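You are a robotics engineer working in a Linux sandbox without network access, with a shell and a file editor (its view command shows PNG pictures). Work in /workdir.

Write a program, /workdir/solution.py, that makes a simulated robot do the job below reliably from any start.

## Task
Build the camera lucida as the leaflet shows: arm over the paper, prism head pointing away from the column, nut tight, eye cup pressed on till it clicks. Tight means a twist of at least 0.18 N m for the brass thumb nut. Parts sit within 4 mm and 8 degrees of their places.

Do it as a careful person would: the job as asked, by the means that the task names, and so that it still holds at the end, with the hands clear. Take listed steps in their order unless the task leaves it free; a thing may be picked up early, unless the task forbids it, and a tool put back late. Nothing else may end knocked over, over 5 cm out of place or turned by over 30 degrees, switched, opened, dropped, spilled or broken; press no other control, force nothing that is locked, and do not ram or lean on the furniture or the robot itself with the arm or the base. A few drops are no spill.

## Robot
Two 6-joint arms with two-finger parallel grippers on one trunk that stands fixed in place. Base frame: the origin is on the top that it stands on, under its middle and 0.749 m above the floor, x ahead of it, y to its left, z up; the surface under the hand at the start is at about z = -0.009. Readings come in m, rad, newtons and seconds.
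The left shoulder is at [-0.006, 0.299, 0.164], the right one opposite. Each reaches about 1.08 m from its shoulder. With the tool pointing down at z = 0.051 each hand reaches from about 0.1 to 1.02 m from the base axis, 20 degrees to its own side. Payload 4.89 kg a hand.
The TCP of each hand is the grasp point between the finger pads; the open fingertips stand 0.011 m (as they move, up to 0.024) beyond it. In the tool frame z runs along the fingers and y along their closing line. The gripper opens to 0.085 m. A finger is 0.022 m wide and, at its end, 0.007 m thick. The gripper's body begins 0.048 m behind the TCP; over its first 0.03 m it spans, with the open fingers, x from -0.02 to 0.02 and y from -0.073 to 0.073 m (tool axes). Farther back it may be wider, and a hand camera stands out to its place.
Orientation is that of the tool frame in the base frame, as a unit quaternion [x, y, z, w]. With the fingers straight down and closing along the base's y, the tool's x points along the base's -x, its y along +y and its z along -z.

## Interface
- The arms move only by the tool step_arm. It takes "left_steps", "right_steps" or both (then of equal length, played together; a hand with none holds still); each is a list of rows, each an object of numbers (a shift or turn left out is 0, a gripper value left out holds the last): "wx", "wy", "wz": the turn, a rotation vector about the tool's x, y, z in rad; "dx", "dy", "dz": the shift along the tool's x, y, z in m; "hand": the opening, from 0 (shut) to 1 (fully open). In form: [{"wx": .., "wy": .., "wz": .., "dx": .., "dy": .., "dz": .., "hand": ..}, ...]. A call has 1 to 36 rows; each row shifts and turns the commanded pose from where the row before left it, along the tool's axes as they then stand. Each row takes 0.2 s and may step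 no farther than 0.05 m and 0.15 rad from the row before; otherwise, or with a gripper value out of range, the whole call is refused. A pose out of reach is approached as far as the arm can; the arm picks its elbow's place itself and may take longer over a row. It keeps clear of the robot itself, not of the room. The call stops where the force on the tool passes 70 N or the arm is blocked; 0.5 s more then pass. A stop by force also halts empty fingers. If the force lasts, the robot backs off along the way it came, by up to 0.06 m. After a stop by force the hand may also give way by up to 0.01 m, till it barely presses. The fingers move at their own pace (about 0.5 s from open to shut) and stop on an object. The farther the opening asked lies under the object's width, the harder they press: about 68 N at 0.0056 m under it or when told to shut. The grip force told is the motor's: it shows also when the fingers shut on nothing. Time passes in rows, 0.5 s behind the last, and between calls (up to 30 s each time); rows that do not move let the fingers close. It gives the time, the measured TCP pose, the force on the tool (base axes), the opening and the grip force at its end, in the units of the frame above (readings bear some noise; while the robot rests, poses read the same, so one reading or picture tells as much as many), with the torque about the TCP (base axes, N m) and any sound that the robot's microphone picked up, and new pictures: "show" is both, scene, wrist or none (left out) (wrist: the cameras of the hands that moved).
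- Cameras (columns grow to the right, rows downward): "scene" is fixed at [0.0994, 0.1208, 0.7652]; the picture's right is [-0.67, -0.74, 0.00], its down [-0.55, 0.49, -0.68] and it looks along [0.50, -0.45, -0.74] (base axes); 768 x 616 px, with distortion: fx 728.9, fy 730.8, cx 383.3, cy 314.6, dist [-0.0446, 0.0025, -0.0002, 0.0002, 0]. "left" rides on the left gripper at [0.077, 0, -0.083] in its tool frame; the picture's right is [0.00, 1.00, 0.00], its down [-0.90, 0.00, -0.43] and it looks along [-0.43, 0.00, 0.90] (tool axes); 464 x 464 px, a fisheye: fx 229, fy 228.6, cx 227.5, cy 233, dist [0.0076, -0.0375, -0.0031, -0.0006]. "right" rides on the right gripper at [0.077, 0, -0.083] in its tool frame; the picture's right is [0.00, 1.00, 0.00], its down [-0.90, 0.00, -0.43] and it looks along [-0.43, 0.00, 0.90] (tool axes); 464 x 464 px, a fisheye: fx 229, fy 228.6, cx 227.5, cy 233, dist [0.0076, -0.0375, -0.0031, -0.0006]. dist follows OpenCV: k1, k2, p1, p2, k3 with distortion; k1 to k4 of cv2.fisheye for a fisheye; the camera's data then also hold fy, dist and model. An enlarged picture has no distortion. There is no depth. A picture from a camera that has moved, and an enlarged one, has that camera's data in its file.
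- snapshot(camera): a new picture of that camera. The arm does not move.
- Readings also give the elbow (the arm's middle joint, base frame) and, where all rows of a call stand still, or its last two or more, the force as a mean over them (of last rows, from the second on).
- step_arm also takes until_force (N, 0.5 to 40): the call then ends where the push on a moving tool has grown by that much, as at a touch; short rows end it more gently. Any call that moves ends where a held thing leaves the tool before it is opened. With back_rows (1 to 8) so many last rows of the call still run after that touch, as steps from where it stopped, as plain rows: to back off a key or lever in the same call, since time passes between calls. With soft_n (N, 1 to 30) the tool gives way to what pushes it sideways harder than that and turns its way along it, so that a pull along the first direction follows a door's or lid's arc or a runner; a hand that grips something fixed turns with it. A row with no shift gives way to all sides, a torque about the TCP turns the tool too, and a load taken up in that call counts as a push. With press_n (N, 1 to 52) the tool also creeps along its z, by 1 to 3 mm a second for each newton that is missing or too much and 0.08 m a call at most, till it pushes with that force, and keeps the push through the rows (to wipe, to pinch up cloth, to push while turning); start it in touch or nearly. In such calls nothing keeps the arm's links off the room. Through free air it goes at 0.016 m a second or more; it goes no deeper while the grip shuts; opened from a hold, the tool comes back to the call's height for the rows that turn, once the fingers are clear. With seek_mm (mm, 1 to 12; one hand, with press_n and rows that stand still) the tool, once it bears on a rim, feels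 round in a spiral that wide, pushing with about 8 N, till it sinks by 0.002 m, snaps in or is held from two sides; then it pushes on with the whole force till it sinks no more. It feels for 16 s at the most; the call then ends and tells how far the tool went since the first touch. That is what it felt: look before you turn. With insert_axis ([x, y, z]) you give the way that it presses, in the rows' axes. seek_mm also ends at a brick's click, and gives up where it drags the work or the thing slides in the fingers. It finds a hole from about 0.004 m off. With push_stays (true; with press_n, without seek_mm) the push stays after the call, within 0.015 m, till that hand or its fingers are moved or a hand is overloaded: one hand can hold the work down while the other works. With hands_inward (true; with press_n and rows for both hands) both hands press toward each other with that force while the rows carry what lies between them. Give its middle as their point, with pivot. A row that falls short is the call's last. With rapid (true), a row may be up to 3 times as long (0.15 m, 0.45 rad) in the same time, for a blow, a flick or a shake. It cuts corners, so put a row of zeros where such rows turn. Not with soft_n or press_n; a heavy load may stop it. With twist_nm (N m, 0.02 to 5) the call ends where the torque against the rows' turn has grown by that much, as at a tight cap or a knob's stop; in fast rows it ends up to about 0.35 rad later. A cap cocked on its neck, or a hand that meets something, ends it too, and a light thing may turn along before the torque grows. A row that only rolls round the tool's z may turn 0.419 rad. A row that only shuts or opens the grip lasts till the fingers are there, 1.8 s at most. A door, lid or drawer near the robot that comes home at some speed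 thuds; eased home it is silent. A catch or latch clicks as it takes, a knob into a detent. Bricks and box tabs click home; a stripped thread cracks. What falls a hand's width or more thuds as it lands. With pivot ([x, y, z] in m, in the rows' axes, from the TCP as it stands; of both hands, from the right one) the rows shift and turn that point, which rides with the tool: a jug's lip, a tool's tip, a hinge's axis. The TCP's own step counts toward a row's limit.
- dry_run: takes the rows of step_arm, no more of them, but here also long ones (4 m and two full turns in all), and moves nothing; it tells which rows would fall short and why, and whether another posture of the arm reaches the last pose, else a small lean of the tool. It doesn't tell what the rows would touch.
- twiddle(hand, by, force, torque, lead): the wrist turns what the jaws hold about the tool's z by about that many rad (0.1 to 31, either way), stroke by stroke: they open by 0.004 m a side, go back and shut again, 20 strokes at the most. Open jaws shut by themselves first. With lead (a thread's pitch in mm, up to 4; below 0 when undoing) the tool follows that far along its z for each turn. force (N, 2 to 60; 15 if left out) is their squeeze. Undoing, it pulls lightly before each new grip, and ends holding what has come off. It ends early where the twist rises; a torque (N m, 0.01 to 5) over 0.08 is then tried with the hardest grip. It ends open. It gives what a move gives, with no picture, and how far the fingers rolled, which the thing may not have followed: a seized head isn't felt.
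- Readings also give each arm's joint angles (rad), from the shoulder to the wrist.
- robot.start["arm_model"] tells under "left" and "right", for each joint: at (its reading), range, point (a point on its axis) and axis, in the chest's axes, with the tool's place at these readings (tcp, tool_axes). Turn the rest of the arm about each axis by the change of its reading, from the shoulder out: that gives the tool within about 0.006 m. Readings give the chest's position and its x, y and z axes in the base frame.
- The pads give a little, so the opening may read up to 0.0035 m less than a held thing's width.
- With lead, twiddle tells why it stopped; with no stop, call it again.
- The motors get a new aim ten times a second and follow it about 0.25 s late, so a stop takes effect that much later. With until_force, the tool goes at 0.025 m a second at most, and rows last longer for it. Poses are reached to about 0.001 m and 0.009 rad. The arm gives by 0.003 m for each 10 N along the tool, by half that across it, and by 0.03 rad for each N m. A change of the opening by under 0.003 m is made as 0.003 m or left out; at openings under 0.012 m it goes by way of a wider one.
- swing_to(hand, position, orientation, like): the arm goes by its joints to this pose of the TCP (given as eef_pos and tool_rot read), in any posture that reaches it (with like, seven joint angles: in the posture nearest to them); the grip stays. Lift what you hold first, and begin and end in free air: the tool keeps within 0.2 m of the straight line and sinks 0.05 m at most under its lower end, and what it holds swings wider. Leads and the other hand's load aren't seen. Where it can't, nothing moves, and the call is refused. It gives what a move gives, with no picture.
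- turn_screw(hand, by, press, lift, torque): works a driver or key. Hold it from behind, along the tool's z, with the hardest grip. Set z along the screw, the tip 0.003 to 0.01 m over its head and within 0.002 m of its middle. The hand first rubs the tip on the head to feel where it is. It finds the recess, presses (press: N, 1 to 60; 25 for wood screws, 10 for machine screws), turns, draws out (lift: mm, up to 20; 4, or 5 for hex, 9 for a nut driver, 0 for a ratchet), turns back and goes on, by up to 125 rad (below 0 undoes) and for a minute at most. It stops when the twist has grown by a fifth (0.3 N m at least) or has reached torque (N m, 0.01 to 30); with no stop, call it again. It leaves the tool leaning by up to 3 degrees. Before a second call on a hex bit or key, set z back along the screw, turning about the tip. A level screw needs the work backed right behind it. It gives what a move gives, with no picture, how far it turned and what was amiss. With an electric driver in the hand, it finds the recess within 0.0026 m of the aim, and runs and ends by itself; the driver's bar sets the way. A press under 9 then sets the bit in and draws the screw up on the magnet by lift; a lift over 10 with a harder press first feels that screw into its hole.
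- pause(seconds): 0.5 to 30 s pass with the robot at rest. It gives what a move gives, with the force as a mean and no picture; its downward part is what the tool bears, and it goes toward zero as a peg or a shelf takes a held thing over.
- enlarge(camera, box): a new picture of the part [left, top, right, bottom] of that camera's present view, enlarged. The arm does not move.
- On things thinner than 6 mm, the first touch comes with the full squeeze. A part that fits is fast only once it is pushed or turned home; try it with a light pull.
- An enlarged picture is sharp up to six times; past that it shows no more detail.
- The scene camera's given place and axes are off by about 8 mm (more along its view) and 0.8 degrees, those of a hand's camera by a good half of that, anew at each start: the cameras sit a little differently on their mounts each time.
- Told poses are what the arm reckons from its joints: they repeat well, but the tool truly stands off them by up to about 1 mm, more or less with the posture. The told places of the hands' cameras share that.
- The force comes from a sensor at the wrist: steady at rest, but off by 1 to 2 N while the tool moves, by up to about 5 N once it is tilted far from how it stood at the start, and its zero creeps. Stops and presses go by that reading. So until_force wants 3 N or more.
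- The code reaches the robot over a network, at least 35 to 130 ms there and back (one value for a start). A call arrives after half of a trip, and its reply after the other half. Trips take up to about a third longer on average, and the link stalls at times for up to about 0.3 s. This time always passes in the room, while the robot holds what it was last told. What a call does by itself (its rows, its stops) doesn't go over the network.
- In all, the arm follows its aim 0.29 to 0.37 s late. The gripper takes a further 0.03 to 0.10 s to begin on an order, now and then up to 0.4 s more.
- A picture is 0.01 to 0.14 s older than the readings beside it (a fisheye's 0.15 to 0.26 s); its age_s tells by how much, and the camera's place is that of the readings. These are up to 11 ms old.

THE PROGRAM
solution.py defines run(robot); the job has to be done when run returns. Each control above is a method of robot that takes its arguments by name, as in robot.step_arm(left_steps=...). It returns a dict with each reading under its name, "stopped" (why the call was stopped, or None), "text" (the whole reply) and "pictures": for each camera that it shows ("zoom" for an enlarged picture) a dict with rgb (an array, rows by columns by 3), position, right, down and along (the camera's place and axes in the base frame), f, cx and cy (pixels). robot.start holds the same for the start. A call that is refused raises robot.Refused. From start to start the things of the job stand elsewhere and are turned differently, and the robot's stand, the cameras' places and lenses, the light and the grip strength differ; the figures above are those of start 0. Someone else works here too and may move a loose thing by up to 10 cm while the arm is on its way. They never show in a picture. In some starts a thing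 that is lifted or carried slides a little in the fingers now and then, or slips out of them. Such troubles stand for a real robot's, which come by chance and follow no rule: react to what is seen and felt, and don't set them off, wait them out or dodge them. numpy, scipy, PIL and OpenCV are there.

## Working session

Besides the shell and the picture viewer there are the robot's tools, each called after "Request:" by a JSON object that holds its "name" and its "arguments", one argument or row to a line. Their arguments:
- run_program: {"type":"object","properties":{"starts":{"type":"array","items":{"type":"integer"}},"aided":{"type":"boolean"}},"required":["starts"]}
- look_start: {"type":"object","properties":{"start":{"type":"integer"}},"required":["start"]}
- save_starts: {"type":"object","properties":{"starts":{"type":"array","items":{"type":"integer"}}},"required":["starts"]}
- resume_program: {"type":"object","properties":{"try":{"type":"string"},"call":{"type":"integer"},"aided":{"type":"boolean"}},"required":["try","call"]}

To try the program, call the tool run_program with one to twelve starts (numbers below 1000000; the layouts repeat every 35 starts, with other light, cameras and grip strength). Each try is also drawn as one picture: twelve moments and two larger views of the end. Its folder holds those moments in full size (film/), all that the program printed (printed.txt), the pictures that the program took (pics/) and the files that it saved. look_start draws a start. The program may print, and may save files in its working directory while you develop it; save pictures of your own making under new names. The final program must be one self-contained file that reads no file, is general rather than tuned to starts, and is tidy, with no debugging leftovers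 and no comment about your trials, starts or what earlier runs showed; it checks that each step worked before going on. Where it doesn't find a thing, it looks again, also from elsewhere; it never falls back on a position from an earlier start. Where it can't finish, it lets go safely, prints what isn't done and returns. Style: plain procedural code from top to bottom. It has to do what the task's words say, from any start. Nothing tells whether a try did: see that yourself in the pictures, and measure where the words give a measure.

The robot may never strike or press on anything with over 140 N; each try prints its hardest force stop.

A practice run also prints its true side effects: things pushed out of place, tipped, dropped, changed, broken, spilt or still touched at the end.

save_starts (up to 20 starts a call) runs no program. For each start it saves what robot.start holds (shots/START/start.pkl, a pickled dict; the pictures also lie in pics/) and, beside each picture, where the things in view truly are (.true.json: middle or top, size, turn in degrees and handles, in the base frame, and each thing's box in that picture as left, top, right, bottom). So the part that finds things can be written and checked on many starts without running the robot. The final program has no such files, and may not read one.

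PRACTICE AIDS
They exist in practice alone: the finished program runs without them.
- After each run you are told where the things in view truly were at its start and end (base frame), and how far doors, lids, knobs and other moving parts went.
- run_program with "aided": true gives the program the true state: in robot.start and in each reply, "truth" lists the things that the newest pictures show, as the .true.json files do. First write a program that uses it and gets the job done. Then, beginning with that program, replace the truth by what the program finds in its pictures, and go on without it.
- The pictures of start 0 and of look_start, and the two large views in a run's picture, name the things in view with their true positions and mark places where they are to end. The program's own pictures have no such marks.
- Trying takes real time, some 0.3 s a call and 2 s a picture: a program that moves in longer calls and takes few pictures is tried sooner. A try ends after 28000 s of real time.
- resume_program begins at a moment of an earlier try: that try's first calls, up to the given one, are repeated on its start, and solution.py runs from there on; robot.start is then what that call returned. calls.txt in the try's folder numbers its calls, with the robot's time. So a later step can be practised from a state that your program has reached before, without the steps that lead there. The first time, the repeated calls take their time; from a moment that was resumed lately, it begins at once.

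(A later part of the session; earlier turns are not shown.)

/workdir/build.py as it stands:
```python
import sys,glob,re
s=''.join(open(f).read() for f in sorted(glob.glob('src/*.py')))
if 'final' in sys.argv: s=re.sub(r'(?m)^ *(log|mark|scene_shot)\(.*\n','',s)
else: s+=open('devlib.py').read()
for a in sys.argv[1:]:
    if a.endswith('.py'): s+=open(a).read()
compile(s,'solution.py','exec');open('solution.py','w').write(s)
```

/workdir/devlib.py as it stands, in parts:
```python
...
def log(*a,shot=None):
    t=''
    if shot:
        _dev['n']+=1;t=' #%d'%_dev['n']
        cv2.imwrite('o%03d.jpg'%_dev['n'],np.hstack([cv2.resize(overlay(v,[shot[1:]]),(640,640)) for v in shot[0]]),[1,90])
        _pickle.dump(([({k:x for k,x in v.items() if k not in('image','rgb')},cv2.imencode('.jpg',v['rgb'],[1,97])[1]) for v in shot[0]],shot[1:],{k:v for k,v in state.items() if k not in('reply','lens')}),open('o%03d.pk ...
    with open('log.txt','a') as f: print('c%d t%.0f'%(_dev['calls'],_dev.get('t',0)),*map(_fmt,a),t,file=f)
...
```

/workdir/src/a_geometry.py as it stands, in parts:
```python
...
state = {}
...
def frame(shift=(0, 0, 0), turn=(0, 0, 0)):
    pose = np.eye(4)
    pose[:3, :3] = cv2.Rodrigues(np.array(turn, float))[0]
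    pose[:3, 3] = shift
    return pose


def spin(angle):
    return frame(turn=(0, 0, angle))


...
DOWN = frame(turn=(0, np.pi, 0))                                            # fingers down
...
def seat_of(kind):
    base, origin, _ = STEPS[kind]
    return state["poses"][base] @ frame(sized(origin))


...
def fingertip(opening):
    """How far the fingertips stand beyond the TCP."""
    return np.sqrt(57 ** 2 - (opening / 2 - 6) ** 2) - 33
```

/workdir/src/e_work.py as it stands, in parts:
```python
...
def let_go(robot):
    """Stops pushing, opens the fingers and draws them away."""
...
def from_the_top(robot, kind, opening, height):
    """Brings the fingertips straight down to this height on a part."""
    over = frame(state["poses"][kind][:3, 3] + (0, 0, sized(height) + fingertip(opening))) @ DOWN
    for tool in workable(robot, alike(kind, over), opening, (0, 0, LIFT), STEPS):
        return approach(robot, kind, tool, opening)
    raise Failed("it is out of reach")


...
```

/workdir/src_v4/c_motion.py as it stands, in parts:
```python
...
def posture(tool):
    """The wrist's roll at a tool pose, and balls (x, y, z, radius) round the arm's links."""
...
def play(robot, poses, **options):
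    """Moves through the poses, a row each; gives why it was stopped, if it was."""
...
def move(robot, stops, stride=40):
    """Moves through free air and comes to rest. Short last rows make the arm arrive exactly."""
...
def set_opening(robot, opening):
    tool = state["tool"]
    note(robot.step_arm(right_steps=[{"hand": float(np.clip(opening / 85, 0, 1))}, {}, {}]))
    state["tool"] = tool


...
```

```bash
cd /workdir && cat src/c_motion.py && cat mkres.py && cat r1.py r2.py rdev.py | head -150 && cat edit.py lg
```

```text
# ---------------------------------------------------------------- moving the right arm

UPPER_ARM, FOREARM = 425, 392
WRIST_BACK, WRIST_ASIDE = 242, 134       # the wrist's place behind the TCP and beside the arm's plane
ROLL_LIMIT = 2.95
NEAREST_WRIST = 235              # how near the wrist can come to the arm's first axis
CRUISE = 280                     # a height of the TCP over the table that clears everything
DRAW = 24                        # how far the fingers move along themselves to and from a part
ROW_KEYS = ("dx", "dy", "dz", "wx", "wy", "wz")


def note(reply):
    """Keeps a call's readings. A load that is gone is first sought at the nearer end of its way."""
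    state["reply"] = reply
    state["tool"] = frame(1000 * np.array(reply["right_eef_pos"]),
                          Rotation.from_quat(reply["right_tool_rot"]).as_rotvec())
    state["opening"] = 1000 * reply["right_gripper_width"]
    if any(sound in str(reply.get("heard")) for sound in ("click", "snap")):
        state["clicked"] = True
    if state["held"] and ("left the tool" in str(reply["stopped"]) or reply["right_grip_force"] < 3):
        kind, last = state["held"], state["tool"] @ state["hold"]
        state["poses"][kind] = min(state["poses"][kind], seat_of(kind), key=lambda pose: norm((pose - last)[:3, 3]))
        state["held"] = None
        log("slip", reply)
        raise Failed("it slipped out of the fingers")
    return reply


def posture(tool):
    """The wrist's roll at a tool pose, and balls (x, y, z, radius) round the arm's links."""
    wrist = apply(tool, (0, 0, -WRIST_BACK))
    x, y = wrist[:2] - state["base"][:2]
    bearing = np.arctan2(y, x) - np.arcsin(WRIST_ASIDE / max(np.hypot(x, y), WRIST_ASIDE))
    side = np.array([-np.sin(bearing), np.cos(bearing), 0])
    link = np.cross(tool[:3, 2], side)
    link /= norm(link)
    balls = [(*(wrist - back * link - across * side), 60) for back, across in ((0, 0), (100, 0), (100, 65), (100, 130))]
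    reach = np.subtract(balls[-1][:3], state["base"])
    along = (UPPER_ARM ** 2 - FOREARM ** 2) / (2 * norm(reach)) + norm(reach) / 2
    above = np.sqrt(max(UPPER_ARM ** 2 - along ** 2, 0))
    elbow = state["base"] + (along * reach + above * np.cross(reach, side)) / norm(reach)
    balls += [(*point, 48) for point in np.linspace(balls[-1][:3], elbow, 9)] + [(*(state["base"] + 145 * side), 68)]
    return np.arctan2(link @ tool[:3, 1], -link @ tool[:3, 0]), balls


def clearance(tool, opening, skip=()):
    """How far hand, arm and load are at a tool pose from everything known."""
    tip, half = fingertip(opening), opening / 2
    finger = [(-5.5, half + 5, tip - 6, 6.5), (5.5, half + 5, tip - 6, 6.5), (0, half + 9, tip - 24, 12),
              (0, half + 17, tip - 48, 18), (0, 40 + opening / 6, -62, 22)]
    hand = np.array([(x, side * y, z, r) for x, y, z, r in finger for side in (-1, 1)]
                    + [(0, 0, -88, 40), (0, 0, -130, 44), (0, 0, -180, 44), (77, 0, -95, 24)])
    balls = np.vstack([np.c_[apply(tool, hand[:, :3]), hand[:, 3]], posture(tool)[1]])
    floor = state["table"] - 5 + 130 * (balls[:, 0] > state["far end"]) * (balls[:, 3] > 50)
    least = (balls[:, 2] - balls[:, 3] - floor)[8:].min()
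    if state["held"] and state["held"] not in skip:
        ends = corners(state["held"], tool @ state["hold"])
        least = min(least, ends[:, 2].min() - state["table"])
        load = np.linspace(ends, ends.mean(0), 3, endpoint=False).reshape(-1, 3)
        balls = np.vstack([balls, np.c_[load, np.full(len(load), 2)]])
    return min(least, *(room_round(balls[:, :3], [state["held"], *skip]) - balls[:, 3]))


def glide(start, goal, stride, twist=0.12):
    """Poses from start to goal that ease in and out and roll the wrist the way that it can go."""
    roll_from, roll_to = posture(start)[0], posture(goal)[0]
    level = start @ spin(-roll_from)
    swing = turn_of(inv(level) @ goal @ spin(-roll_to))
    shift = goal[:3, 3] - start[:3, 3]
    angle = norm(swing + (0, 0, roll_to - roll_from))
    t = np.linspace(0, 1, 1 + int(np.ceil(1.5 * max(norm(shift) / stride, angle / twist, 0.1))))[1:]
    return [frame(k * shift) @ level @ frame(turn=k * swing) @ spin(roll_from + k * (roll_to - roll_from))
            for k in t * t * (3 - 2 * t)]


def through(stops, stride, twist=0.12):
    return [pose for a, b in zip([state["tool"]] + stops, stops) for pose in glide(a, b, stride, twist)]


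def rows_for(poses):
    steps = [inv(a) @ b for a, b in zip([state["tool"]] + poses, poses)]
    return [dict(zip(ROW_KEYS, np.r_[step[:3, 3] / 1000, turn_of(step)].tolist())) for step in steps]


def play(robot, poses, **options):
    """Moves through the poses, a row each; gives why it was stopped, if it was."""
    rows = rows_for(poses)
    for first in range(0, len(rows), 36):
        stopped = note(robot.step_arm(right_steps=rows[first:first + 36], **options))["stopped"]
        if stopped:
            return stopped
    return None


def move(robot, stops, stride=40):
    """Moves through free air and comes to rest. Short last rows make the arm arrive exactly."""
    goal = stops[-1]
    for way in (stops[:-1], []):
        poses = through(way + [raised(goal, 5)], 25 if state["held"] else stride)
        stopped = play(robot, poses + [raised(goal, 2.5), goal, goal, goal])
        if stopped:
            raise Failed(f"the arm was stopped ({stopped})")
        if norm(state["tool"][:3, 3] - goal[:3, 3]) < 4:
            return
    raise Failed("the arm did not arrive")


def reachable(robot, stops):
    poses = through(stops, 100, 0.5)
    poses = poses[::-(len(poses) // 37 + 1)][::-1]
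    return "would fall short" not in robot.dry_run(right_steps=rows_for(poses))["text"]


def at_height(height, pose):
    return raised(pose, height - pose[2, 3])


def low_ways(start, goal):
    """Ways that keep a load low for as long as they can."""
    if state["held"] and goal[2, 3] > start[2, 3] + 30:
        for pose in glide(start, goal, 30, 1)[::-1]:
            yield [at_height(start[2, 3], pose), at_height(goal[2, 3], pose), goal]


def high_ways(start, goal, draw):
    """Ever higher ways, on which the hand leaves and arrives along its fingers for so far."""
    ends = [end @ along_z(-draw) for end in (start, goal)]
    for level in max(end[2, 3] for end in ends) + np.arange(0, 300, 40):
        over = [at_height(level, end) for end in ends if level > end[2, 3] + 5]
        yield [ends[0], *over, ends[1], goal] if draw else [*over, goal]


def route(robot, goal, *onward, room=18):
    """The stops on a way to the goal that is clear and in reach, or None."""
    start, opening = state["tool"], state["opening"]
    needed = min(clearance(start, opening) - 18, clearance(goal, opening) - 18, 0) + room - 2
    for ways in (low_ways(start, goal), high_ways(start, goal, 0), high_ways(start, goal, 110)):
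        clear = (stops for stops in ways if all(clearance(pose, opening) > needed for pose in through(stops, 15, 0.2)))
        stops = next(clear, None)
        if stops and reachable(robot, [*stops, *onward]):
            return stops
    return None


def travel(robot, goal):
    stops = route(robot, goal) or route(robot, goal, room=4)
    if not stops:
        raise Failed("there is no clear way")
    move(robot, stops)


def awkwardness(tool, opening, way_in, skip, least):
    """How leaned, rolled and cramped a tool pose is; infinite if it has less than the least room.

    way_in is the shift from it to where the hand comes from.
    """
    roll, balls = posture(tool)
    if abs(roll) > ROLL_LIMIT or norm(balls[0][:2] - state["base"][:2]) < NEAREST_WRIST:
        return np.inf
    stations = [tool @ along_z(-DRAW)] + [frame(k * np.array(way_in)) @ tool for k in (0, 0.5, 1)]
    room = min(clearance(station, opening, skip) for station in stations)
    lean = lean_of(tool @ DOWN)
    return 3 * lean + 5 * lean ** 2 + abs(roll) + 30 / (min(room, 30) + 1) if room > least else np.inf


def cheapest(items, costs):
    return [items[index] for index in np.argsort(costs)[:30] if costs[index] < np.inf]


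def workable(robot, tools, opening, way_in=(0, 0, 0), skip=(), least=1):
    """Yields those of the tool poses that are clear and in reach, the least awkward first."""
    for tool in cheapest(tools, [awkwardness(tool, opening, way_in, skip, least) for tool in tools]):
        if route(robot, frame(way_in) @ tool, tool):
            yield tool


def eased(give):
    """The tool's pose, shifted along the force on it by so many mm for each newton on each axis."""
    return frame(np.multiply(state["reply"]["right_contact_force"], give)) @ state["tool"]


def set_opening(robot, opening):
    tool = state["tool"]
    note(robot.step_arm(right_steps=[{"hand": float(np.clip(opening / 85, 0, 1))}, {}, {}]))
    state["tool"] = tool


def close_look(robot, points, margin=10):
    """An enlarged picture of the space round these points."""
    lens = dict(state["lens"], told=state["tool"] @ CAMERA)
    size = lens["rgb"].shape[0]
    pixels = project(lens, points)
    half = int(np.clip(np.ptp(pixels, axis=0).max() / 2 + margin, 39, 125))
    u, v = np.clip((pixels.min(0) + pixels.max(0)) / 2, half, size - half).astype(int).tolist()
    view = prepare(robot.enlarge(camera="right", box=[u - half, v - half, u + half, v + half])["pictures"]["zoom"])
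    state["tool"] = view["tool"]
    return view


def park_left_arm(robot):
    """Takes the left hand back in front of its own shoulder, out of the right arm's way."""
    start = robot.start
    shift = np.add(start["arm_model"]["left"]["point"][0], (0.4, 0, 0.35)) - start["left_eef_pos"]
    count = int(norm(shift) / 0.04) + 1
    step = Rotation.from_quat(start["left_tool_rot"]).inv().apply(shift) / count
    stopped = robot.step_arm(left_steps=[dict(zip(ROW_KEYS, step.tolist()))] * count)["stopped"]
    if stopped:
        raise Failed(f"the left arm was stopped ({stopped})")


import sys
# usage: mkres.py "code" rundir:call ...  -> r1.py that resumes from the saved state that matches the start
files=['/workdir/runs/%s/state_%s.pkl'%tuple(a.split(':')) for a in sys.argv[2:]]
open('r1.py','w').write('''
def _run(robot):
    f=min(%r,key=lambda f:norm(_pickle.load(open(f,'rb'))['tool'][:3,3]-1e3*np.array(robot.start['right_eef_pos'])))
    state.clear(); state.update(_pickle.load(open(f,'rb'))); _dev['calls']=int(f.split('_')[-1][:-4])
    state.setdefault('barred',[]); state['obstacles']=find_obstacles(state['before']); note(robot.start)
    %s
'''%(files,sys.argv[1]))

def _run(robot):
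    f=min(['/workdir/runs/036_start1001/state_355.pkl'],key=lambda f:norm(_pickle.load(open(f,'rb'))['tool'][:3,3]-1e3*np.array(robot.start['right_eef_pos'])))
    state.clear(); state.update(_pickle.load(open(f,'rb'))); _dev['calls']=int(f.split('_')[-1][:-4])
    state.setdefault('barred',[]); state['obstacles']=find_obstacles(state['before']); note(robot.start)
    exp(robot)
def truth(robot):
    r=robot.snapshot(camera='scene')
    return [t['yaw'] for t in r['truth'] if any(w in str(t.get('name')) for w in('brass','board'))]
def exp(robot):
    log(truth(robot))
    from_the_top(robot,'nut',13,20)
    set_opening(robot,0)
    zero=state['reply']['right_wrist_torque'][2]
    for force in (5,15,30,50):
        play(robot,[eased((0.1,0.1,0))]*8,press_n=force)
        log('press',force,state['reply']['right_contact_force'],state['reply']['right_wrist_torque'],state['opening'],inv(seat_of('nut'))@state['tool'])
    for i in range(16):
        play(robot,[state['tool']@spin(a) for a in (0.02,0.04,0.06,0.06,0.06,0.06)],press_n=50)
        tw=state['reply']['right_wrist_torque'][2]-zero
        log('top',tw,state['reply']['right_contact_force'],state['reply']['right_wrist_torque'],state['opening'],inv(seat_of('nut'))@state['tool'],truth(robot) if i%4==3 else '')
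    let_go(robot)
    log(truth(robot))
# development: give up early when a part is not found twice
_hunt=hunt
def hunt(robot,kind):
    try: _hunt(robot,kind)
    except Failed as e:
        log('FAILED hunt',kind,str(e)); mark('failed')
        if 'not found' in str(e): raise SystemExit
        raise
__run=run
def run(robot):
    try: __run(robot)
    except SystemExit: print('gave up')
    except Exception:
        import traceback; t=traceback.format_exc(); log('FAILED',t); print(t[-300:])
def cont(robot, only=True):
    first=1
    for step in STEPS:
        if step in state['built']: continue
        for attempt in range(first,TRIES):
            try:
                if attempt: back_off(robot)
                add_part(robot, step, attempt); break
            except (Failed, robot.Refused) as trouble:
                print(f"{step}: {trouble}"); log("FAILED", step, str(trouble), state["tool"]); mark("failed")
        else: return
        first=0; print('done',step); mark('done '+step)
        if only: return
def sub(p,pairs):
    p=[f for f in __import__("glob").glob("src/*.py") if f[4]==p][0]
    s=open(p).read()
    for a,b in pairs:
        if isinstance(a,tuple):
            i=s.index(a[0]); j=s.index(a[1],i) if a[1] else len(s); s=s[:i]+b+s[j:]
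        else:
            assert a in s,a; s=s.replace(a,b)
    open(p,"w").write(s)
#!/bin/bash
# usage: lg rundir [pattern] [max]
grep -E "${2:-.}" runs/$1/log.txt | grep -vE "  fits|calib view|dry every|spot [a-z]+ 0\.[0-4]" | cut -c1-${W:-230} | head -${3:-70}
```

```bash
cd /workdir && ls runs | tail -22 && for d in runs/035_*; do echo $d; cat $d/printed.txt | head -12; done; W=330 ./lg 036_start1001 "twist|twiddle" 20; for d in 037 038 039; do W=200 ./lg ${d}_start1001 "." 45 | cut -c1-150; done
```

```text
032_start28
033_start25
034_start29
034_start30
034_start31
034_start32
034_start33
034_start34
035_start1001
035_start1002
035_start1003
035_start1004
035_start1005
035_start1006
035_start1007
035_start1008
035_start1009
035_start1010
036_start1001
037_start1001
038_start1001
039_start1001
runs/035_start1001
nut: it did not get tight
nut: it did not get tight
nut: it did not get tight
nut: it did not get tight
nut: it did not get tight
nut: it did not get tight
nut: it did not get tight
nut: it did not get tight
nut: it did not get tight
nut: it did not get tight
Not done: nut, head, cup
runs/035_start1002
The nut took 0.30 N m.
The camera lucida is built.
runs/035_start1003
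The nut took 0.28 N m.
The camera lucida is built.
runs/035_start1004
The nut took 0.30 N m.
The camera lucida is built.
runs/035_start1005
getting ready: the board was not seen well enough to calibrate the camera
The nut took 0.29 N m.
The camera lucida is built.
runs/035_start1006
The nut took 0.27 N m.
The camera lucida is built.
runs/035_start1007
The nut took 0.29 N m.
The camera lucida is built.
runs/035_start1008
arm: it slipped out of the fingers
nut: it has been moved
nut: it slipped out of the fingers
The nut took 0.23 N m.
cup: it slipped out of the fingers
cup: it slipped out of the fingers
The camera lucida is built.
runs/035_start1009
getting ready: the board was not seen well enough to calibrate the camera
The nut took 0.34 N m.
The camera lucida is built.
runs/035_start1010
getting ready: the board was not seen well enough to calibrate the camera
The nut took 0.27 N m.
The camera lucida is built.
c246 t438 twiddle None 18.33 <-1.05 0.17 31.03|0.6 -0.7 177.4>v 
c247 t498 twiddle None 15.71 <-2.74 0.70 27.41|0.1 0.2 177.5>v 
c248 t553 twiddle the twist at the wrist rose to the torque asked for 9.83 <-1.17 -0.81 24.73|0.4 -0.1 -62.0>v 
c252 t563 twist 14 [-0.01] sunk 4.19 21.90 
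c284 t620 twiddle the twist at the wrist rose to the torque asked for 0.00 <-0.40 0.69 27.96|0.3 -0.2 -38.2>v 
c295 t643 twist 7 [0.02 0.01 0.07 0.12 0.16 0.15 0.12 0.08 0.05] sunk 3.47 21.80 
c327 t701 twiddle the twist at the wrist rose to the torque asked for 0.02 <-0.70 0.31 27.37|0.5 -0.4 -44.5>v 
c330 t708 twist 22 [] sunk 7.35 22.00 
c356 t0 TRUTH 0 [[lucida board []] [brass column []] [prism arm []] [brass thumb nut []]] 
c361 t746 still there nut 0.83 [0.06 0.17 -0.19]  #1
c363 t753 press 5 [1.80 0.20 6.00] [0.07 0.21 0.02] 16.30 <-0.63 0.82 38.67|0.4 -0.3 -33.3>v 
c364 t755 press 15 [1.30 0.60 14.90] [0.15 0.19 0.01] 16.30 <-1.26 1.24 38.57|0.2 -0.3 -33.2>v 
c365 t758 press 30 [0.40 -0.40 30.60] [0.21 0.30 0.00] 17.30 <-1.80 1.04 38.26|-0.0 0.1 -33.3>v 
c366 t760 press 50 [-3.20 1.30 49.30] [0.13 0.28 -0.06] 18.80 <-2.55 1.39 38.26|-0.1 0.2 -33.3>v 
c367 t762 press 50 [-1.80 1.40 51.50] [0.20 0.29 -0.04] 19.20 <-2.32 1.55 38.26|-0.1 0.1 -33.3>v 
c368 t764 top 0.12 [-2.50 -0.60 50.60] [0.17 0.34 0.14] 19.20 <-2.28 2.26 38.06|-0.3 -0.2 -36.5>v 
c369 t764 TRUTH 0 [[lucida board []] [brass column []] [prism arm []] [brass thumb nut []]] 
c370 t766 top 0.13 [-3.30 0.10 51.50] [0.28 0.37 0.15] 19.20 <-2.55 1.90 38.06|-0.3 0.1 -40.0>v 
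c371 t766 TRUTH 1 [[lucida board []] [brass column []] [prism arm []] [brass thumb nut []]] 
c372 t769 top 0.10 [-2.20 -0.90 49.90] [0.25 0.59 0.12] 20.30 <-1.96 2.30 37.76|0.2 -0.0 -43.6>v 
c373 t769 TRUTH 2 [[lucida board []] [brass column []] [prism arm []] [brass thumb nut []]] 
c374 t772 top 0.26 [-3.70 -2.60 49.30] [0.10 0.54 0.28] 22.00 <-1.72 1.94 37.56|0.1 0.1 -46.9>v 
c375 t772 TRUTH 3 [[lucida board []] [brass column []] [prism arm []] [brass thumb nut []]] 
c376 t775 top 0.22 [-2.70 -2.20 50.60] [0.19 0.51 0.24] 18.80 <-1.83 1.96 37.96|0.2 0.0 -50.1>v 
c377 t775 TRUTH 4 [[lucida board []] [brass column []] [prism arm []] [brass thumb nut []]] 
c378 t778 top 0.19 [-2.60 -2.20 49.30] [0.17 0.46 0.21] 21.30 <-1.71 2.04 37.66|0.1 0.1 -53.8>v 
c379 t778 TRUTH 5 [[lucida board []] [brass column []] [prism arm []] [brass thumb nut []]] 
c380 t780 top 0.19 [-2.50 -0.90 51.10] [-0.03 0.65 0.21] 13.70 <-1.71 2.04 38.46|0.3 0.2 -57.1>v 
c381 t780 TRUTH 6 [[lucida board []] [brass column []] [prism arm []] [brass thumb nut []]] 
c382 t782   ! {'stopped': 'stopped in row 5 (right hand): the held thing left the tool; the commanded pose is now the measured one'} 
c382 t782 top 0.03 [1.40 -1.40 6.30] [0.21 0.27 0.05] 16.70 <-2.07 2.32 38.56|0.7 0.3 -60.2>v 
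c383 t782 TRUTH 7 [[lucida board []] [brass column []] [prism arm []] [brass thumb nut []]] 
c384 t784 top -0.01 [-3.20 0.80 49.70] [0.16 0.54 0.01] 16.00 <-3.92 3.28 38.54|0.5 0.6 -63.8>v 
c385 t784 TRUTH 8 [[lucida board []] [brass column []] [prism arm []] [brass thumb nut []]] 
c386 t786 top 0.09 [-3.50 0.00 49.50] [0.21 0.52 0.11] 14.40 <-3.49 3.91 38.35|0.3 0.3 -67.0>v 
c387 t786 TRUTH 9 [[lucida board []] [brass column []] [prism arm []] [brass thumb nut []]] 
c388 t788   ! {'stopped': 'stopped in row 3 (right hand): the held thing left the tool; the commanded pose is now the measured one'} 
c392 t795 TRUTH end [[lucida board []] [brass column []] [prism arm []] [brass thumb nut []]] 
c356 t0 [[-170.00] [-169.00] [134.00]] 
c361 t746 still there nut 0.85 [0.00 0.35 -0.20]  #1
c364 t754 side 0.05 [2.40 -1.30 1.50] 23.90 21.70 <-0.41 0.56 29.37|0.5 -0.1 -35.3>v  
c365 t755 side 0.04 [1.20 -0.80 0.60] 23.90 22.00 <-0.56 0.29 29.37|0.4 0.2 -37.9>v  
c366 t757 side 0.00 [1.10 -0.50 1.00] 23.60 22.20 <0.16 0.86 29.48|0.4 0.1 -40.4>v  
c368 t759 side 0.05 [1.30 -0.80 1.20] 23.60 21.90 <0.01 0.59 29.37|0.3 0.0 -42.3>v [[-170.00] [-171.00] [132.00]] 
c369 t761 side 0.09 [1.60 0.00 1.00] 23.20 21.80 <-0.15 0.31 29.37|0.3 -0.1 -44.4>v  
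c370 t762 side 0.12 [3.10 0.60 1.40] 23.60 21.50 <-0.54 0.39 29.37|0.3 0.4 -47.0>v  
c371 t764 side 0.13 [2.40 1.60 0.40] 23.60 21.50 <-0.35 0.86 29.37|0.5 0.1 -49.0>v  
c373 t766 side 0.16 [2.50 -0.90 1.20] 23.90 21.70 <-0.48 0.68 29.27|0.4 -0.0 -51.5>v [[-170.00] [-172.00] [130.00]] 
c374 t768 side 0.14 [2.30 -0.90 0.60] 23.90 21.70 <-0.50 0.58 29.27|0.4 -0.0 -53.5>v  
c375 t770 side 0.14 [2.60 -1.40 0.70] 23.90 21.70 <-0.25 0.33 29.27|0.3 -0.0 -56.1>v  
c376 t771 side 0.10 [1.80 0.40 1.00] 23.90 21.80 <-0.45 0.88 29.27|0.2 -0.1 -58.1>v  
c378 t773 side 0.09 [2.60 -0.60 1.10] 23.90 22.10 <-0.40 0.56 29.27|0.5 -0.1 -60.6>v [[-170.00] [-172.00] [129.00]] 
c379 t775 side 0.07 [1.90 -0.70 0.80] 23.90 22.10 <-0.46 0.27 29.27|0.6 0.2 -62.9>v  
c380 t777 side 0.07 [2.60 0.40 0.90] 23.90 21.70 <-0.29 0.64 29.27|0.3 0.1 -65.2>v  
c381 t778 side 0.05 [1.90 -0.20 1.50] 23.90 21.90 <-0.40 0.56 29.27|0.3 0.1 -67.6>v  
c383 t780 side 0.02 [1.90 0.20 0.80] 23.90 21.70 <-0.52 0.48 29.17|0.3 0.1 -69.8>v [[-170.00] [-172.00] [129.00]] 
c384 t782 side 0.00 [1.50 -0.10 1.10] 23.60 21.80 <-0.06 1.31 29.07|0.7 -0.1 -72.3>v  
c385 t784 side 0.04 [2.00 -0.70 1.20] 23.60 22.00 <-0.29 1.15 29.07|0.6 -0.2 -74.7>v  
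c386 t785 side 0.09 [1.50 0.20 1.50] 23.20 21.90 <-0.43 0.97 29.07|0.5 -0.0 -76.7>v  
c388 t787 side 0.16 [3.70 -0.50 0.90] 23.60 23.00 <-0.35 0.86 29.27|0.3 -0.2 -78.8>v [[-170.00] [-172.00] [129.00]] 
c389 t789 side 0.18 [2.80 -0.30 0.60] 23.60 21.80 <-0.68 0.72 29.17|0.2 0.4 -81.2>v  
c390 t791 side 0.15 [3.10 -0.80 1.20] 23.90 21.60 <-0.74 0.42 29.17|0.5 0.3 -83.7>v  
c391 t792 side 0.14 [2.00 -0.60 1.10] 23.90 21.80 <-0.56 0.80 29.17|0.5 0.1 -85.8>v  
c393 t794 side 0.15 [2.00 -1.10 0.60] 23.90 21.80 <-0.60 0.60 29.17|0.4 0.2 -88.0>v [[-170.00] [-172.00] [127.00]] 
c394 t796 side 0.11 [2.10 -1.00 1.30] 23.90 22.20 <-0.40 0.56 29.17|0.3 0.2 -90.5>v  
c395 t798 side 0.12 [4.40 0.10 1.10] 23.90 21.90 <-0.11 0.51 29.17|0.1 0.1 -92.7>v  
c396 t800 side 0.07 [2.40 -0.60 1.30] 23.90 21.30 <-0.48 0.68 29.17|0.5 0.1 -95.3>v  
c398 t802 side 0.08 [2.50 -0.90 0.90] 23.90 21.90 <-0.19 0.62 29.37|0.3 -0.0 -97.6>v [[-170.00] [-172.00] [127.00]] 
c399 t804 side 0.04 [3.00 -0.90 1.10] 23.90 21.90 <-0.49 0.68 29.57|0.3 -0.0 -99.8>v  
c400 t806 side 0.02 [1.40 -0.60 1.10] 23.90 22.00 <0.10 1.59 29.67|0.6 -0.1 -102.2>v  
c401 t808 side 0.01 [0.40 -0.90 0.90] 23.60 22.10 <-0.00 1.61 29.87|0.6 -0.1 -104.4>v  
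c403 t809 side 0.05 [2.00 -0.20 1.10] 23.60 21.90 <-0.12 1.53 29.97|0.5 -0.1 -106.8>v [[-170.00] [-171.00] [128.00]] 
c404 t811 side 0.10 [2.70 -0.50 1.10] 23.20 21.30 <-0.36 1.37 30.07|0.4 0.0 -108.8>v  
c405 t813 side 0.14 [3.00 -0.60 1.30] 23.60 21.90 <-0.34 1.47 30.07|0.2 -0.1 -110.9>v  
c406 t815 side 0.14 [2.40 -1.60 0.50] 23.60 21.40 <-0.32 1.57 29.97|0.4 0.0 -113.5>v  
c408 t817 side 0.19 [4.50 -1.30 1.00] 23.90 21.30 <-0.06 1.31 29.87|0.1 0.1 -115.6>v [[-170.00] [-172.00] [126.00]] 
c412 t823 [[-170.00] [-171.00] [127.00]] 
c356 t0 [-170.00 -169.00 134.00] 
c361 t746 still there nut 0.82 [-0.23 0.15 -0.24]  #1
c364 t754 press 5 [1.50 -1.50 4.00] [0.21 0.16 0.02] 0.00 <-0.51 0.89 38.37|0.5 -0.2 -33.5>v 
c365 t757 press 15 [1.20 -0.80 15.00] [0.29 0.27 0.02] 0.00 <-1.14 1.32 38.27|0.3 -0.2 -33.5>v 
c366 t759 press 30 [-0.80 -0.80 29.10] [0.29 0.42 -0.01] 0.00 <-1.75 1.34 38.26|0.4 -0.1 -33.7>v 
c367 t761 press 50 [-3.20 0.90 49.90] [0.36 0.53 -0.03] 0.00 <-1.90 1.57 38.26|0.2 -0.2 -33.7>v 
c368 t763 top 0.03 [-3.00 0.00 49.30] [0.32 0.64 0.05] 0.00 <-1.85 1.87 38.26|0.1 -0.2 -37.1>v  
c369 t765 top 0.05 [-2.50 -0.50 48.80] [0.45 0.69 0.07] 0.00 <-1.22 1.95 38.16|0.0 -0.1 -40.5>v  
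c370 t767 top 0.06 [-2.90 -0.20 51.80] [0.39 0.68 0.08] 0.00 <-1.34 2.38 38.16|0.1 -0.2 -43.6>v  
c372 t769 top 0.05 [-2.70 -0.70 48.70] [0.23 0.54 0.07] 0.00 <-1.36 2.28 38.16|0.2 0.1 -47.3>v [-170.00 -170.00 132.00] 
c373 t771 top 0.05 [-2.70 -1.10 51.30] [0.15 0.57 0.07] 0.00 <-1.58 2.73 38.26|0.3 -0.1 -50.7>v  
c374 t773 top 0.06 [-3.40 -2.70 49.60] [0.27 0.50 0.08] 0.00 <-1.44 2.91 38.26|-0.0 -0.1 -54.0>v  
c375 t775 top 0.07 [-3.20 -2.40 49.70] [0.18 0.59 0.09] 0.00 <-1.48 2.71 38.26|0.2 0.0 -57.7>v  
c377 t777 top 0.10 [-3.00 -2.50 49.50] [0.18 0.58 0.12] 0.00 <-1.48 3.22 38.26|0.3 -0.0 -60.7>v [-170.00 -171.00 132.00] 
c378 t779 top 0.10 [-3.20 -3.50 49.50] [0.31 0.56 0.12] 0.00 <-1.76 3.38 38.26|-0.0 -0.2 -64.3>v  
c379 t781 top 0.11 [-3.60 -4.60 51.10] [0.20 0.48 0.13] 0.00 <-1.97 3.32 38.26|0.3 -0.0 -68.1>v  
c380 t783 top 0.11 [-4.50 -4.30 52.00] [0.28 0.59 0.13] 0.00 <-2.04 4.04 38.25|0.4 -0.1 -71.3>v  
c382 t785 top 0.09 [-3.90 -4.20 51.30] [0.02 0.60 0.11] 0.00 <-2.02 3.63 38.36|0.1 0.1 -74.9>v [-170.00 -170.00 132.00] 
c383 t787 top 0.07 [-2.70 -4.60 51.10] [0.14 0.50 0.09] 0.00 <-1.82 3.59 38.36|0.1 0.3 -78.3>v  
c384 t789 top 0.11 [-4.30 -5.20 51.30] [0.14 0.49 0.13] 0.00 <-2.00 3.73 38.36|0.1 0.4 -81.6>v  
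c385 t791 top 0.10 [-2.50 -5.60 51.00] [0.19 0.50 0.12] 0.00 <-1.86 3.91 38.36|0.0 0.3 -85.2>v  
c387 t793 top 0.07 [-1.60 -5.00 49.10] [0.12 0.50 0.09] 0.00 <-1.80 4.20 38.36|0.1 0.2 -88.8>v [-170.00 -170.00 133.00] 
c393 t803 [-170.00 -170.00 133.00] 
```

```bash
cd /workdir && grep -h " twist" runs/0[23]*/log.txt | cut -c1-220 | tail -60; cat devlib.py
```

```text
c239 t587 twiddle the twist at the wrist rose to the torque asked for 1.43 <-0.81 0.80 27.41|0.3 -0.6 -15.8>v 
c248 t608 twist 14 [0.15 0.14 0.10 0.10 0.18 0.25 0.30] sunk 2.71 34.80 
c207 t504 twiddle the twist at the wrist rose to the torque asked for 14.35 <-2.36 0.26 29.13|1.0 -0.1 -42.0>v 
c212 t515 twist 14 [0.08 0.25 0.32] sunk -0.34 92.60 
c540 t1353 twiddle the twist at the wrist rose to the torque asked for 16.58 <-1.27 0.65 28.53|1.0 -0.9 -5.4>v 
c545 t1362 twist 14 [0.17 0.23 0.27] sunk -0.11 93.20 
c805 t2167 twiddle the twist at the wrist rose to the torque asked for 5.29 <-0.50 0.31 28.59|-0.0 0.2 99.9>v 
c812 t2184 twist 14 [0.12 0.19 0.22 0.26 0.29] sunk -0.07 90.60 
c615 t1466 twiddle the twist at the wrist rose to the torque asked for 5.32 <-1.15 -0.33 26.07|0.8 0.5 -88.2>v 
c626 t1490 twist 14 [0.07 0.18 0.21 0.23 0.18 0.16 0.20 0.26 0.29] sunk 1.65 33.40 
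c733 t1800 twiddle the twist at the wrist rose to the torque asked for 10.70 <-0.16 -0.12 27.39|-0.3 -0.1 -14.5>v 
c740 t1814 twist 14 [0.08 0.18 0.24 0.27 0.35] sunk -0.16 83.30 
c257 t545 twiddle the twist at the wrist rose to the torque asked for 5.32 <-1.62 -0.86 25.86|1.5 0.4 -91.6>v 
c265 t564 twist 14 [0.12 0.19 0.24 0.22 0.26 0.28] sunk -0.14 33.50 
c301 t601 twiddle the twist at the wrist rose to the torque asked for 16.13 <-2.67 -0.10 28.77|0.7 0.2 -60.8>v 
c307 t615 twist 14 [0.18 0.19 0.24 0.27] sunk -0.39 93.90 
c396 t744 twiddle the twist at the wrist rose to the torque asked for 5.67 <-1.14 0.28 28.87|0.4 0.2 -66.4>v 
c405 t765 twist 14 [0.17 0.21 0.17 0.08 0.14 0.25 0.30] sunk 0.95 91.00 
c353 t739 twiddle the twist at the wrist rose to the torque asked for 5.34 <-0.59 -0.23 29.31|0.0 0.9 78.8>v 
c360 t756 twist 14 [0.13 0.20 0.24 0.27 0.29] sunk -0.19 84.00 
c336 t702 twiddle the twist at the wrist rose to the torque asked for 9.81 <-0.78 -0.15 26.25|0.3 -0.2 -49.7>v 
c339 t709 twist 14 [0.29] sunk -0.33 74.10 
c251 t566 twiddle the twist at the wrist rose to the torque asked for 7.14 <-1.50 -0.13 27.11|1.1 -0.0 171.0>v 
c261 t585 twist 14 [0.13 0.17 0.07 0.01 0.09 0.20 0.23 0.28] sunk 0.90 94.50 
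c246 t558 twiddle the twist at the wrist rose to the torque asked for 10.72 <-1.91 1.03 26.97|0.6 -0.1 -13.5>v 
c253 t572 twist 14 [0.12 0.18 0.18 0.23 0.29] sunk -0.26 90.80 
c247 t574 twiddle the twist at the wrist rose to the torque asked for 11.62 <-0.96 -1.15 22.92|0.7 0.9 -63.6>v 
c255 t593 twist 14 [0.03 0.09 0.09 0.08 0.06 0.07] sunk -2.51 0.10 
c287 t651 twiddle the twist at the wrist rose to the torque asked for 0.02 <-0.77 -0.28 28.25|0.4 -0.5 -8.3>v 
c294 t665 twist 22 [0.10 0.15 0.18 0.21 0.27] sunk -0.52 68.80 
c524 t989 twiddle the twist at the wrist rose to the torque asked for 12.58 <-2.01 0.22 23.20|1.4 0.9 2.2>v 
c531 t1002 twist 14 [0.16 0.19 0.25 0.26 0.30] sunk 0.01 65.80 
c497 t1026 twiddle the twist at the wrist rose to the torque asked for 5.11 <-0.12 0.01 22.56|0.1 0.7 4.6>v 
c505 t1044 twist 14 [0.08 0.04 0.12 0.18 0.23 0.27] sunk 1.77 32.90 
c521 t966 twiddle the twist at the wrist rose to the torque asked for 15.12 <-0.54 0.60 22.27|-0.5 -1.2 -121.8>v 
c529 t986 twist 14 [0.09 0.16 0.20 0.18 0.16] sunk 4.85 33.10 
c561 t1040 twiddle the twist at the wrist rose to the torque asked for 0.02 <-0.08 -0.29 26.39|0.3 0.3 -42.5>v 
c564 t1046 twist 22 [] sunk 6.03 32.50 
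c596 t1099 twiddle the twist at the wrist rose to the torque asked for 0.02 <-0.24 -0.66 26.52|0.4 0.2 -46.6>v 
c608 t1122 twist 6 [0.10 0.04 0.01 0.13 0.22 0.26 0.22 0.21 0.15 0.12] sunk 2.20 32.50 
c664 t1288 twiddle the twist at the wrist rose to the torque asked for 3.54 <-0.66 0.62 26.76|0.8 0.7 -39.9>v 
c670 t1300 twist 14 [0.15 0.19 0.22 0.28] sunk 0.07 43.10 
c691 t1376 twiddle the twist at the wrist rose to the torque asked for 12.91 <-2.11 -0.46 25.10|0.5 0.4 -47.1>v 
c698 t1392 twist 14 [0.14 0.16 0.20 0.25 0.34] sunk -0.10 70.40 
c540 t1137 twiddle the twist at the wrist rose to the torque asked for 7.10 <-1.24 0.50 21.01|0.8 -0.6 14.2>v 
c546 t1148 twist 14 [0.00 0.06 0.18] sunk 4.01 38.60 
c578 t1205 twiddle the twist at the wrist rose to the torque asked for 0.02 <-0.44 1.11 25.54|0.5 -0.2 -4.6>v 
c589 t1227 twist 7 [0.03 0.13 0.18 0.21 0.23 0.17 0.17 0.12 0.08] sunk 2.18 38.80 
c768 t1656 twiddle the twist at the wrist rose to the torque asked for 11.59 <-0.80 -0.16 27.17|0.3 0.8 -90.8>v 
c776 t1676 twist 14 [0.12 0.15 0.20 0.22 0.24 0.32] sunk 0.05 55.10 
c919 t1870 twiddle the twist at the wrist rose to the torque asked for 7.50 <-2.22 0.89 23.55|1.7 0.6 -7.9>v 
c927 t1886 twist 14 [0.19 0.25 0.21 0.12 0.01 0.06] sunk 0.96 78.60 
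c725 t1507 twiddle the twist at the wrist rose to the torque asked for 7.58 <-0.62 0.25 26.34|0.9 -0.3 -104.5>v 
c730 t1518 twist 14 [0.18 0.26 0.31] sunk -0.32 63.60 
c248 t553 twiddle the twist at the wrist rose to the torque asked for 9.83 <-1.17 -0.81 24.73|0.4 -0.1 -62.0>v 
c252 t563 twist 14 [-0.01] sunk 4.19 21.90 
c284 t620 twiddle the twist at the wrist rose to the torque asked for 0.00 <-0.40 0.69 27.96|0.3 -0.2 -38.2>v 
c295 t643 twist 7 [0.02 0.01 0.07 0.12 0.16 0.15 0.12 0.08 0.05] sunk 3.47 21.80 
c327 t701 twiddle the twist at the wrist rose to the torque asked for 0.02 <-0.70 0.31 27.37|0.5 -0.4 -44.5>v 
c330 t708 twist 22 [] sunk 7.35 22.00 


# ---- development only
import pickle as _pickle, sys as _sys
_dev = dict(n=0, calls=0, out=None)
def overlay(view,items,k=1):
    im=cv2.resize(np.ascontiguousarray(view['rgb'][...,::-1]),None,fx=k,fy=k,interpolation=cv2.INTER_CUBIC)
    for kind,pose in items:
        m=match_edges(view,kind,pose,1.2)
        for p,w,e in zip(project(view,apply(pose,sized(m[0]))),m[3],m[4]):
            cv2.circle(im,tuple(int(x) for x in((p+.5)*k-.5)*16),18,(255,0,255) if w>.2 and e<.42 else (255,255,0),-1,cv2.LINE_AA,4)
    return im
def _fmt(x):
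    if isinstance(x,dict): return str({k.replace('right_',''):v for k,v in x.items() if not any(t in k for t in('left_','truth','pictures','text','chest','joint','elbow','eef','tool_rot','time_s')) and v is not None})
    if isinstance(x,np.ndarray) and x.shape==(4,4): return '<%.2f %.2f %.2f|%.1f %.1f %.1f>'%(*x[:3,3],np.degrees(np.arcsin(np.clip(x[0,2],-1,1))),np.degrees(np.arcsin(np.clip(x[1,2],-1,1))),np.degrees(yaw_of(x)))+('' if x[2,2]>0 else 'v')
    if isinstance(x,(np.ndarray,list,tuple)): return '['+' '.join(_fmt(v) for v in np.atleast_1d(x).tolist())+']' if isinstance(x,np.ndarray) else '['+' '.join(map(_fmt,x))+']'
    if isinstance(x,(float,np.floating)): return '%.2f'%x
    return str(x)
def log(*a,shot=None):
    t=''
    if shot:
        _dev['n']+=1;t=' #%d'%_dev['n']
        cv2.imwrite('o%03d.jpg'%_dev['n'],np.hstack([cv2.resize(overlay(v,[shot[1:]]),(640,640)) for v in shot[0]]),[1,90])
        _pickle.dump(([({k:x for k,x in v.items() if k not in('image','rgb')},cv2.imencode('.jpg',v['rgb'],[1,97])[1]) for v in shot[0]],shot[1:],{k:v for k,v in state.items() if k not in('reply','lens')}),open('o%03d.pkl'%_dev['n'],'wb'))
    with open('log.txt','a') as f: print('c%d t%.0f'%(_dev['calls'],_dev.get('t',0)),*map(_fmt,a),t,file=f)
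def mark(tag):
    log('MARK',tag)
    _pickle.dump({k:v for k,v in state.items() if k not in('reply',)},open('state_%d.pkl'%_dev['calls'],'wb'))
def scene_shot(robot,P,h=52):
    c=_dev['scene'];d=P/1e3-c['position'];z=d@c['along']
    u,v=np.clip([c['cx']+c['f']*(d@c['right'])/z,c['cy']+c['f']*(d@c['down'])/z],h,[768-h,616-h])
    r=robot.enlarge(camera='scene',box=[int(u-h),int(v-h),int(u+h),int(v+h)])['pictures']['zoom']
    _dev['n']+=1;cv2.imwrite('o%03d.jpg'%_dev['n'],r['rgb'][...,::-1]);log('scene #%d'%_dev['n']);return r
def show_under(robot,kind):
    back=state['tool'];P=np.array([480,-230,260.]);d=_dev['scene']['position']*1e3-P;a=np.arctan2(d[1],d[0])
    up=frame(P)@DOWN;travel(robot,up)
    for tilt in(1.9,1.7,1.5,1.3):
        t=frame(P,tilt*np.array([np.sin(a),-np.cos(a),0]))@DOWN
        if reachable(robot,[t]): break
    play(robot,through([t],25,0.07)+[t,t])
    r=scene_shot(robot,apply(t@state['hold'],(0,0,0)))
    _pickle.dump((r,state['tool']@state['hold'],state['scale']),open('under_%s.pkl'%kind,'wb'))
    play(robot,through([up],25,0.07)+[up,up]);check_hold(robot)
def load_shot(f):
    vs,(kind,pose),st=_pickle.load(open(f,'rb'));state.clear();state.update(st);state.setdefault('obstacles',state.get('leaflets'))
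    return [dict(prepare(dict(v,rgb=cv2.imdecode(b,1))),opening=v['opening'],load=v.get('load',{})) for v,b in vs],kind,pose
class _Spy:
    def __init__(s,r): s.r=r;s.start=r.start;s.Refused=r.Refused
    def __getattr__(s,n):
        def call(**k):
            r=getattr(s.r,n)(**k);_dev['calls']+=1;_dev['t']=r.get('time_s') or _dev.get('t',0)
            if n=='dry_run':
                if 'dry' not in _dev or 'short' in r['text']: log('dry',r['text'][:110]);_dev['dry']=1
            elif n=='step_arm':
                x={a:b for a,b in r.items() if b and not any(t in a for t in('left_','right_','truth','pictures','text','chest','joints allow','time_s','stopped in'))}
                if x and 'as much as was asked' not in str(x) or 'heard' in x: log('  !',str(x)[:300])
            return r
        return call
if 'run' in globals():
    _run=run
    def run(robot):
        _dev['scene']=robot.start['pictures'].get('scene')
        _run(_Spy(robot))
```

```bash
cd /workdir && cat > r2.py <<'E'
def truth(robot):
    r=robot.snapshot(camera='scene')
    return [t['yaw'] for t in r['truth'] if any(w in str(t.get('name')) for w in('brass','board'))]
def exp(robot):
    log(truth(robot))
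    for step,n in ((0.03,36),(0.03,36),(0.08,24),(0.08,24),(0.15,14),(0.15,14),(0.4,6)):
        from_the_top(robot,'nut',40,5.5)
        over = frame((*state["tool"][:2, 3], seat_of("nut")[2, 3] + 7 + fingertip(25))) @ DOWN
        move(robot, [over @ spin(-1 - posture(over)[0])], 10)
        zero=state['reply']['right_wrist_torque'][2]
        set_opening(robot,0)
        s=play(robot,[state['tool']@spin(step*(k+1)) for k in range(n)],twist_nm=0.24)
        log('roll',step,str(s)[:70],state['reply']['right_wrist_torque'][2]-zero,state['reply']['right_grip_force'],inv(seat_of('nut'))@state['tool'])
        let_go(robot)
        log(truth(robot))
E
python3 mkres.py "exp(robot)" 036_start1001:355 && python3 build.py r2.py r1.py rdev.py
```

```text
(no output)
```

Request:
{"name": "resume_program", "arguments": {
  "try": "036_start1001",
  "call": 355,
  "aided": true
}}

```text
start 1001: the program ran to its end; ended at 936 s after 92 calls; force stops 0; side effects: none; picture: runs/040_start1001/film.png
truly, at the start (base frame, m): lucida board middle [0.48, -0.459, 0.023], turned -170.0 degrees; brass column middle [0.69, -0.46, 0.069], turned -177.0 degrees; prism arm middle [0.373, -0.253, 0.011], turned 133.0 degrees; prism head middle [0.293, -0.389, 0.013], turned 55.0 degrees; brass thumb nut middle [0.662, -0.389, 0.005], turned 76.0 degrees; eye cup middle [0.587, -0.316, 0.005], turned -150.0 degrees; leaflet middle [0.479, -0.724, 0.13], turned 178.0 degrees; column holder middle [0.69, -0.46, 0.01], turned -177.0 degrees; black thumb nut middle [0.823, -0.323, 0.005], turned 176.0 degrees
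truly, at the end (base frame, m): lucida board middle [0.48, -0.459, 0.023], turned -170.0 degrees; brass column middle [0.561, -0.445, 0.084], turned -171.0 degrees; prism arm middle [0.524, -0.451, 0.136], turned -171.0 degrees; prism head middle [0.293, -0.389, 0.013], turned 55.0 degrees; brass thumb nut middle [0.56, -0.445, 0.144], turned 127.0 degrees; eye cup middle [0.587, -0.316, 0.005], turned -150.0 degrees; column holder middle [0.69, -0.46, 0.01], turned -177.0 degrees; leaflet middle [0.479, -0.724, 0.13], turned 178.0 degrees; grid pane middle [0.85, -0.465, 0.052], turned -94.0 degrees; pane holder middle [0.849, -0.465, 0.009], turned 176.0 degrees; black thumb nut middle [0.823, -0.323, 0.005], turned 176.0 degrees; black thumb nut middle [0.887, -0.337, 0.005], turned 176.0 degrees
```

```bash
cd /workdir && W=200 ./lg 040_start1001 "roll|^c[0-9]+ t[0-9]+ \["
```

```text
c356 t0 [-170.00 -169.00 134.00] 
c365 t767 roll 0.03 None 0.06 22.00 <-0.32 0.55 30.57|0.6 -0.2 -33.8>v 
c369 t773 [-170.00 -171.00 130.00] 
c378 t797 roll 0.03 None 0.08 21.40 <-0.31 0.55 30.47|0.1 -0.1 -33.8>v 
c382 t803 [-170.00 -171.00 129.00] 
c391 t825 roll 0.08 None 0.20 21.40 <-0.68 0.21 29.77|0.2 0.1 -81.7>v 
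c395 t831 [-170.00 -171.00 128.00] 
c404 t855 roll 0.08 None 0.17 21.40 <-0.78 -0.28 30.27|0.3 -0.4 -81.4>v 
c408 t860 [-170.00 -171.00 127.00] 
c417 t882 roll 0.15 stopped in row 14 (right hand): the torque grew by the amount asked; t -0.06 21.20 <-0.96 0.88 30.47|0.6 -0.2 -84.5>v 
c421 t888 [-170.00 -168.00 130.00] 
c430 t907 roll 0.15 stopped in row 8 (right hand): the torque grew by the amount asked; th -0.06 22.20 <-0.30 0.65 30.67|0.1 -0.2 -25.1>v 
c434 t912 [-170.00 -168.00 130.00] 
c443 t930 roll 0.40 None 0.07 21.70 <-0.35 0.86 30.17|0.1 -0.1 -109.1>v 
c447 t936 [-170.00 -171.00 127.00] 
```

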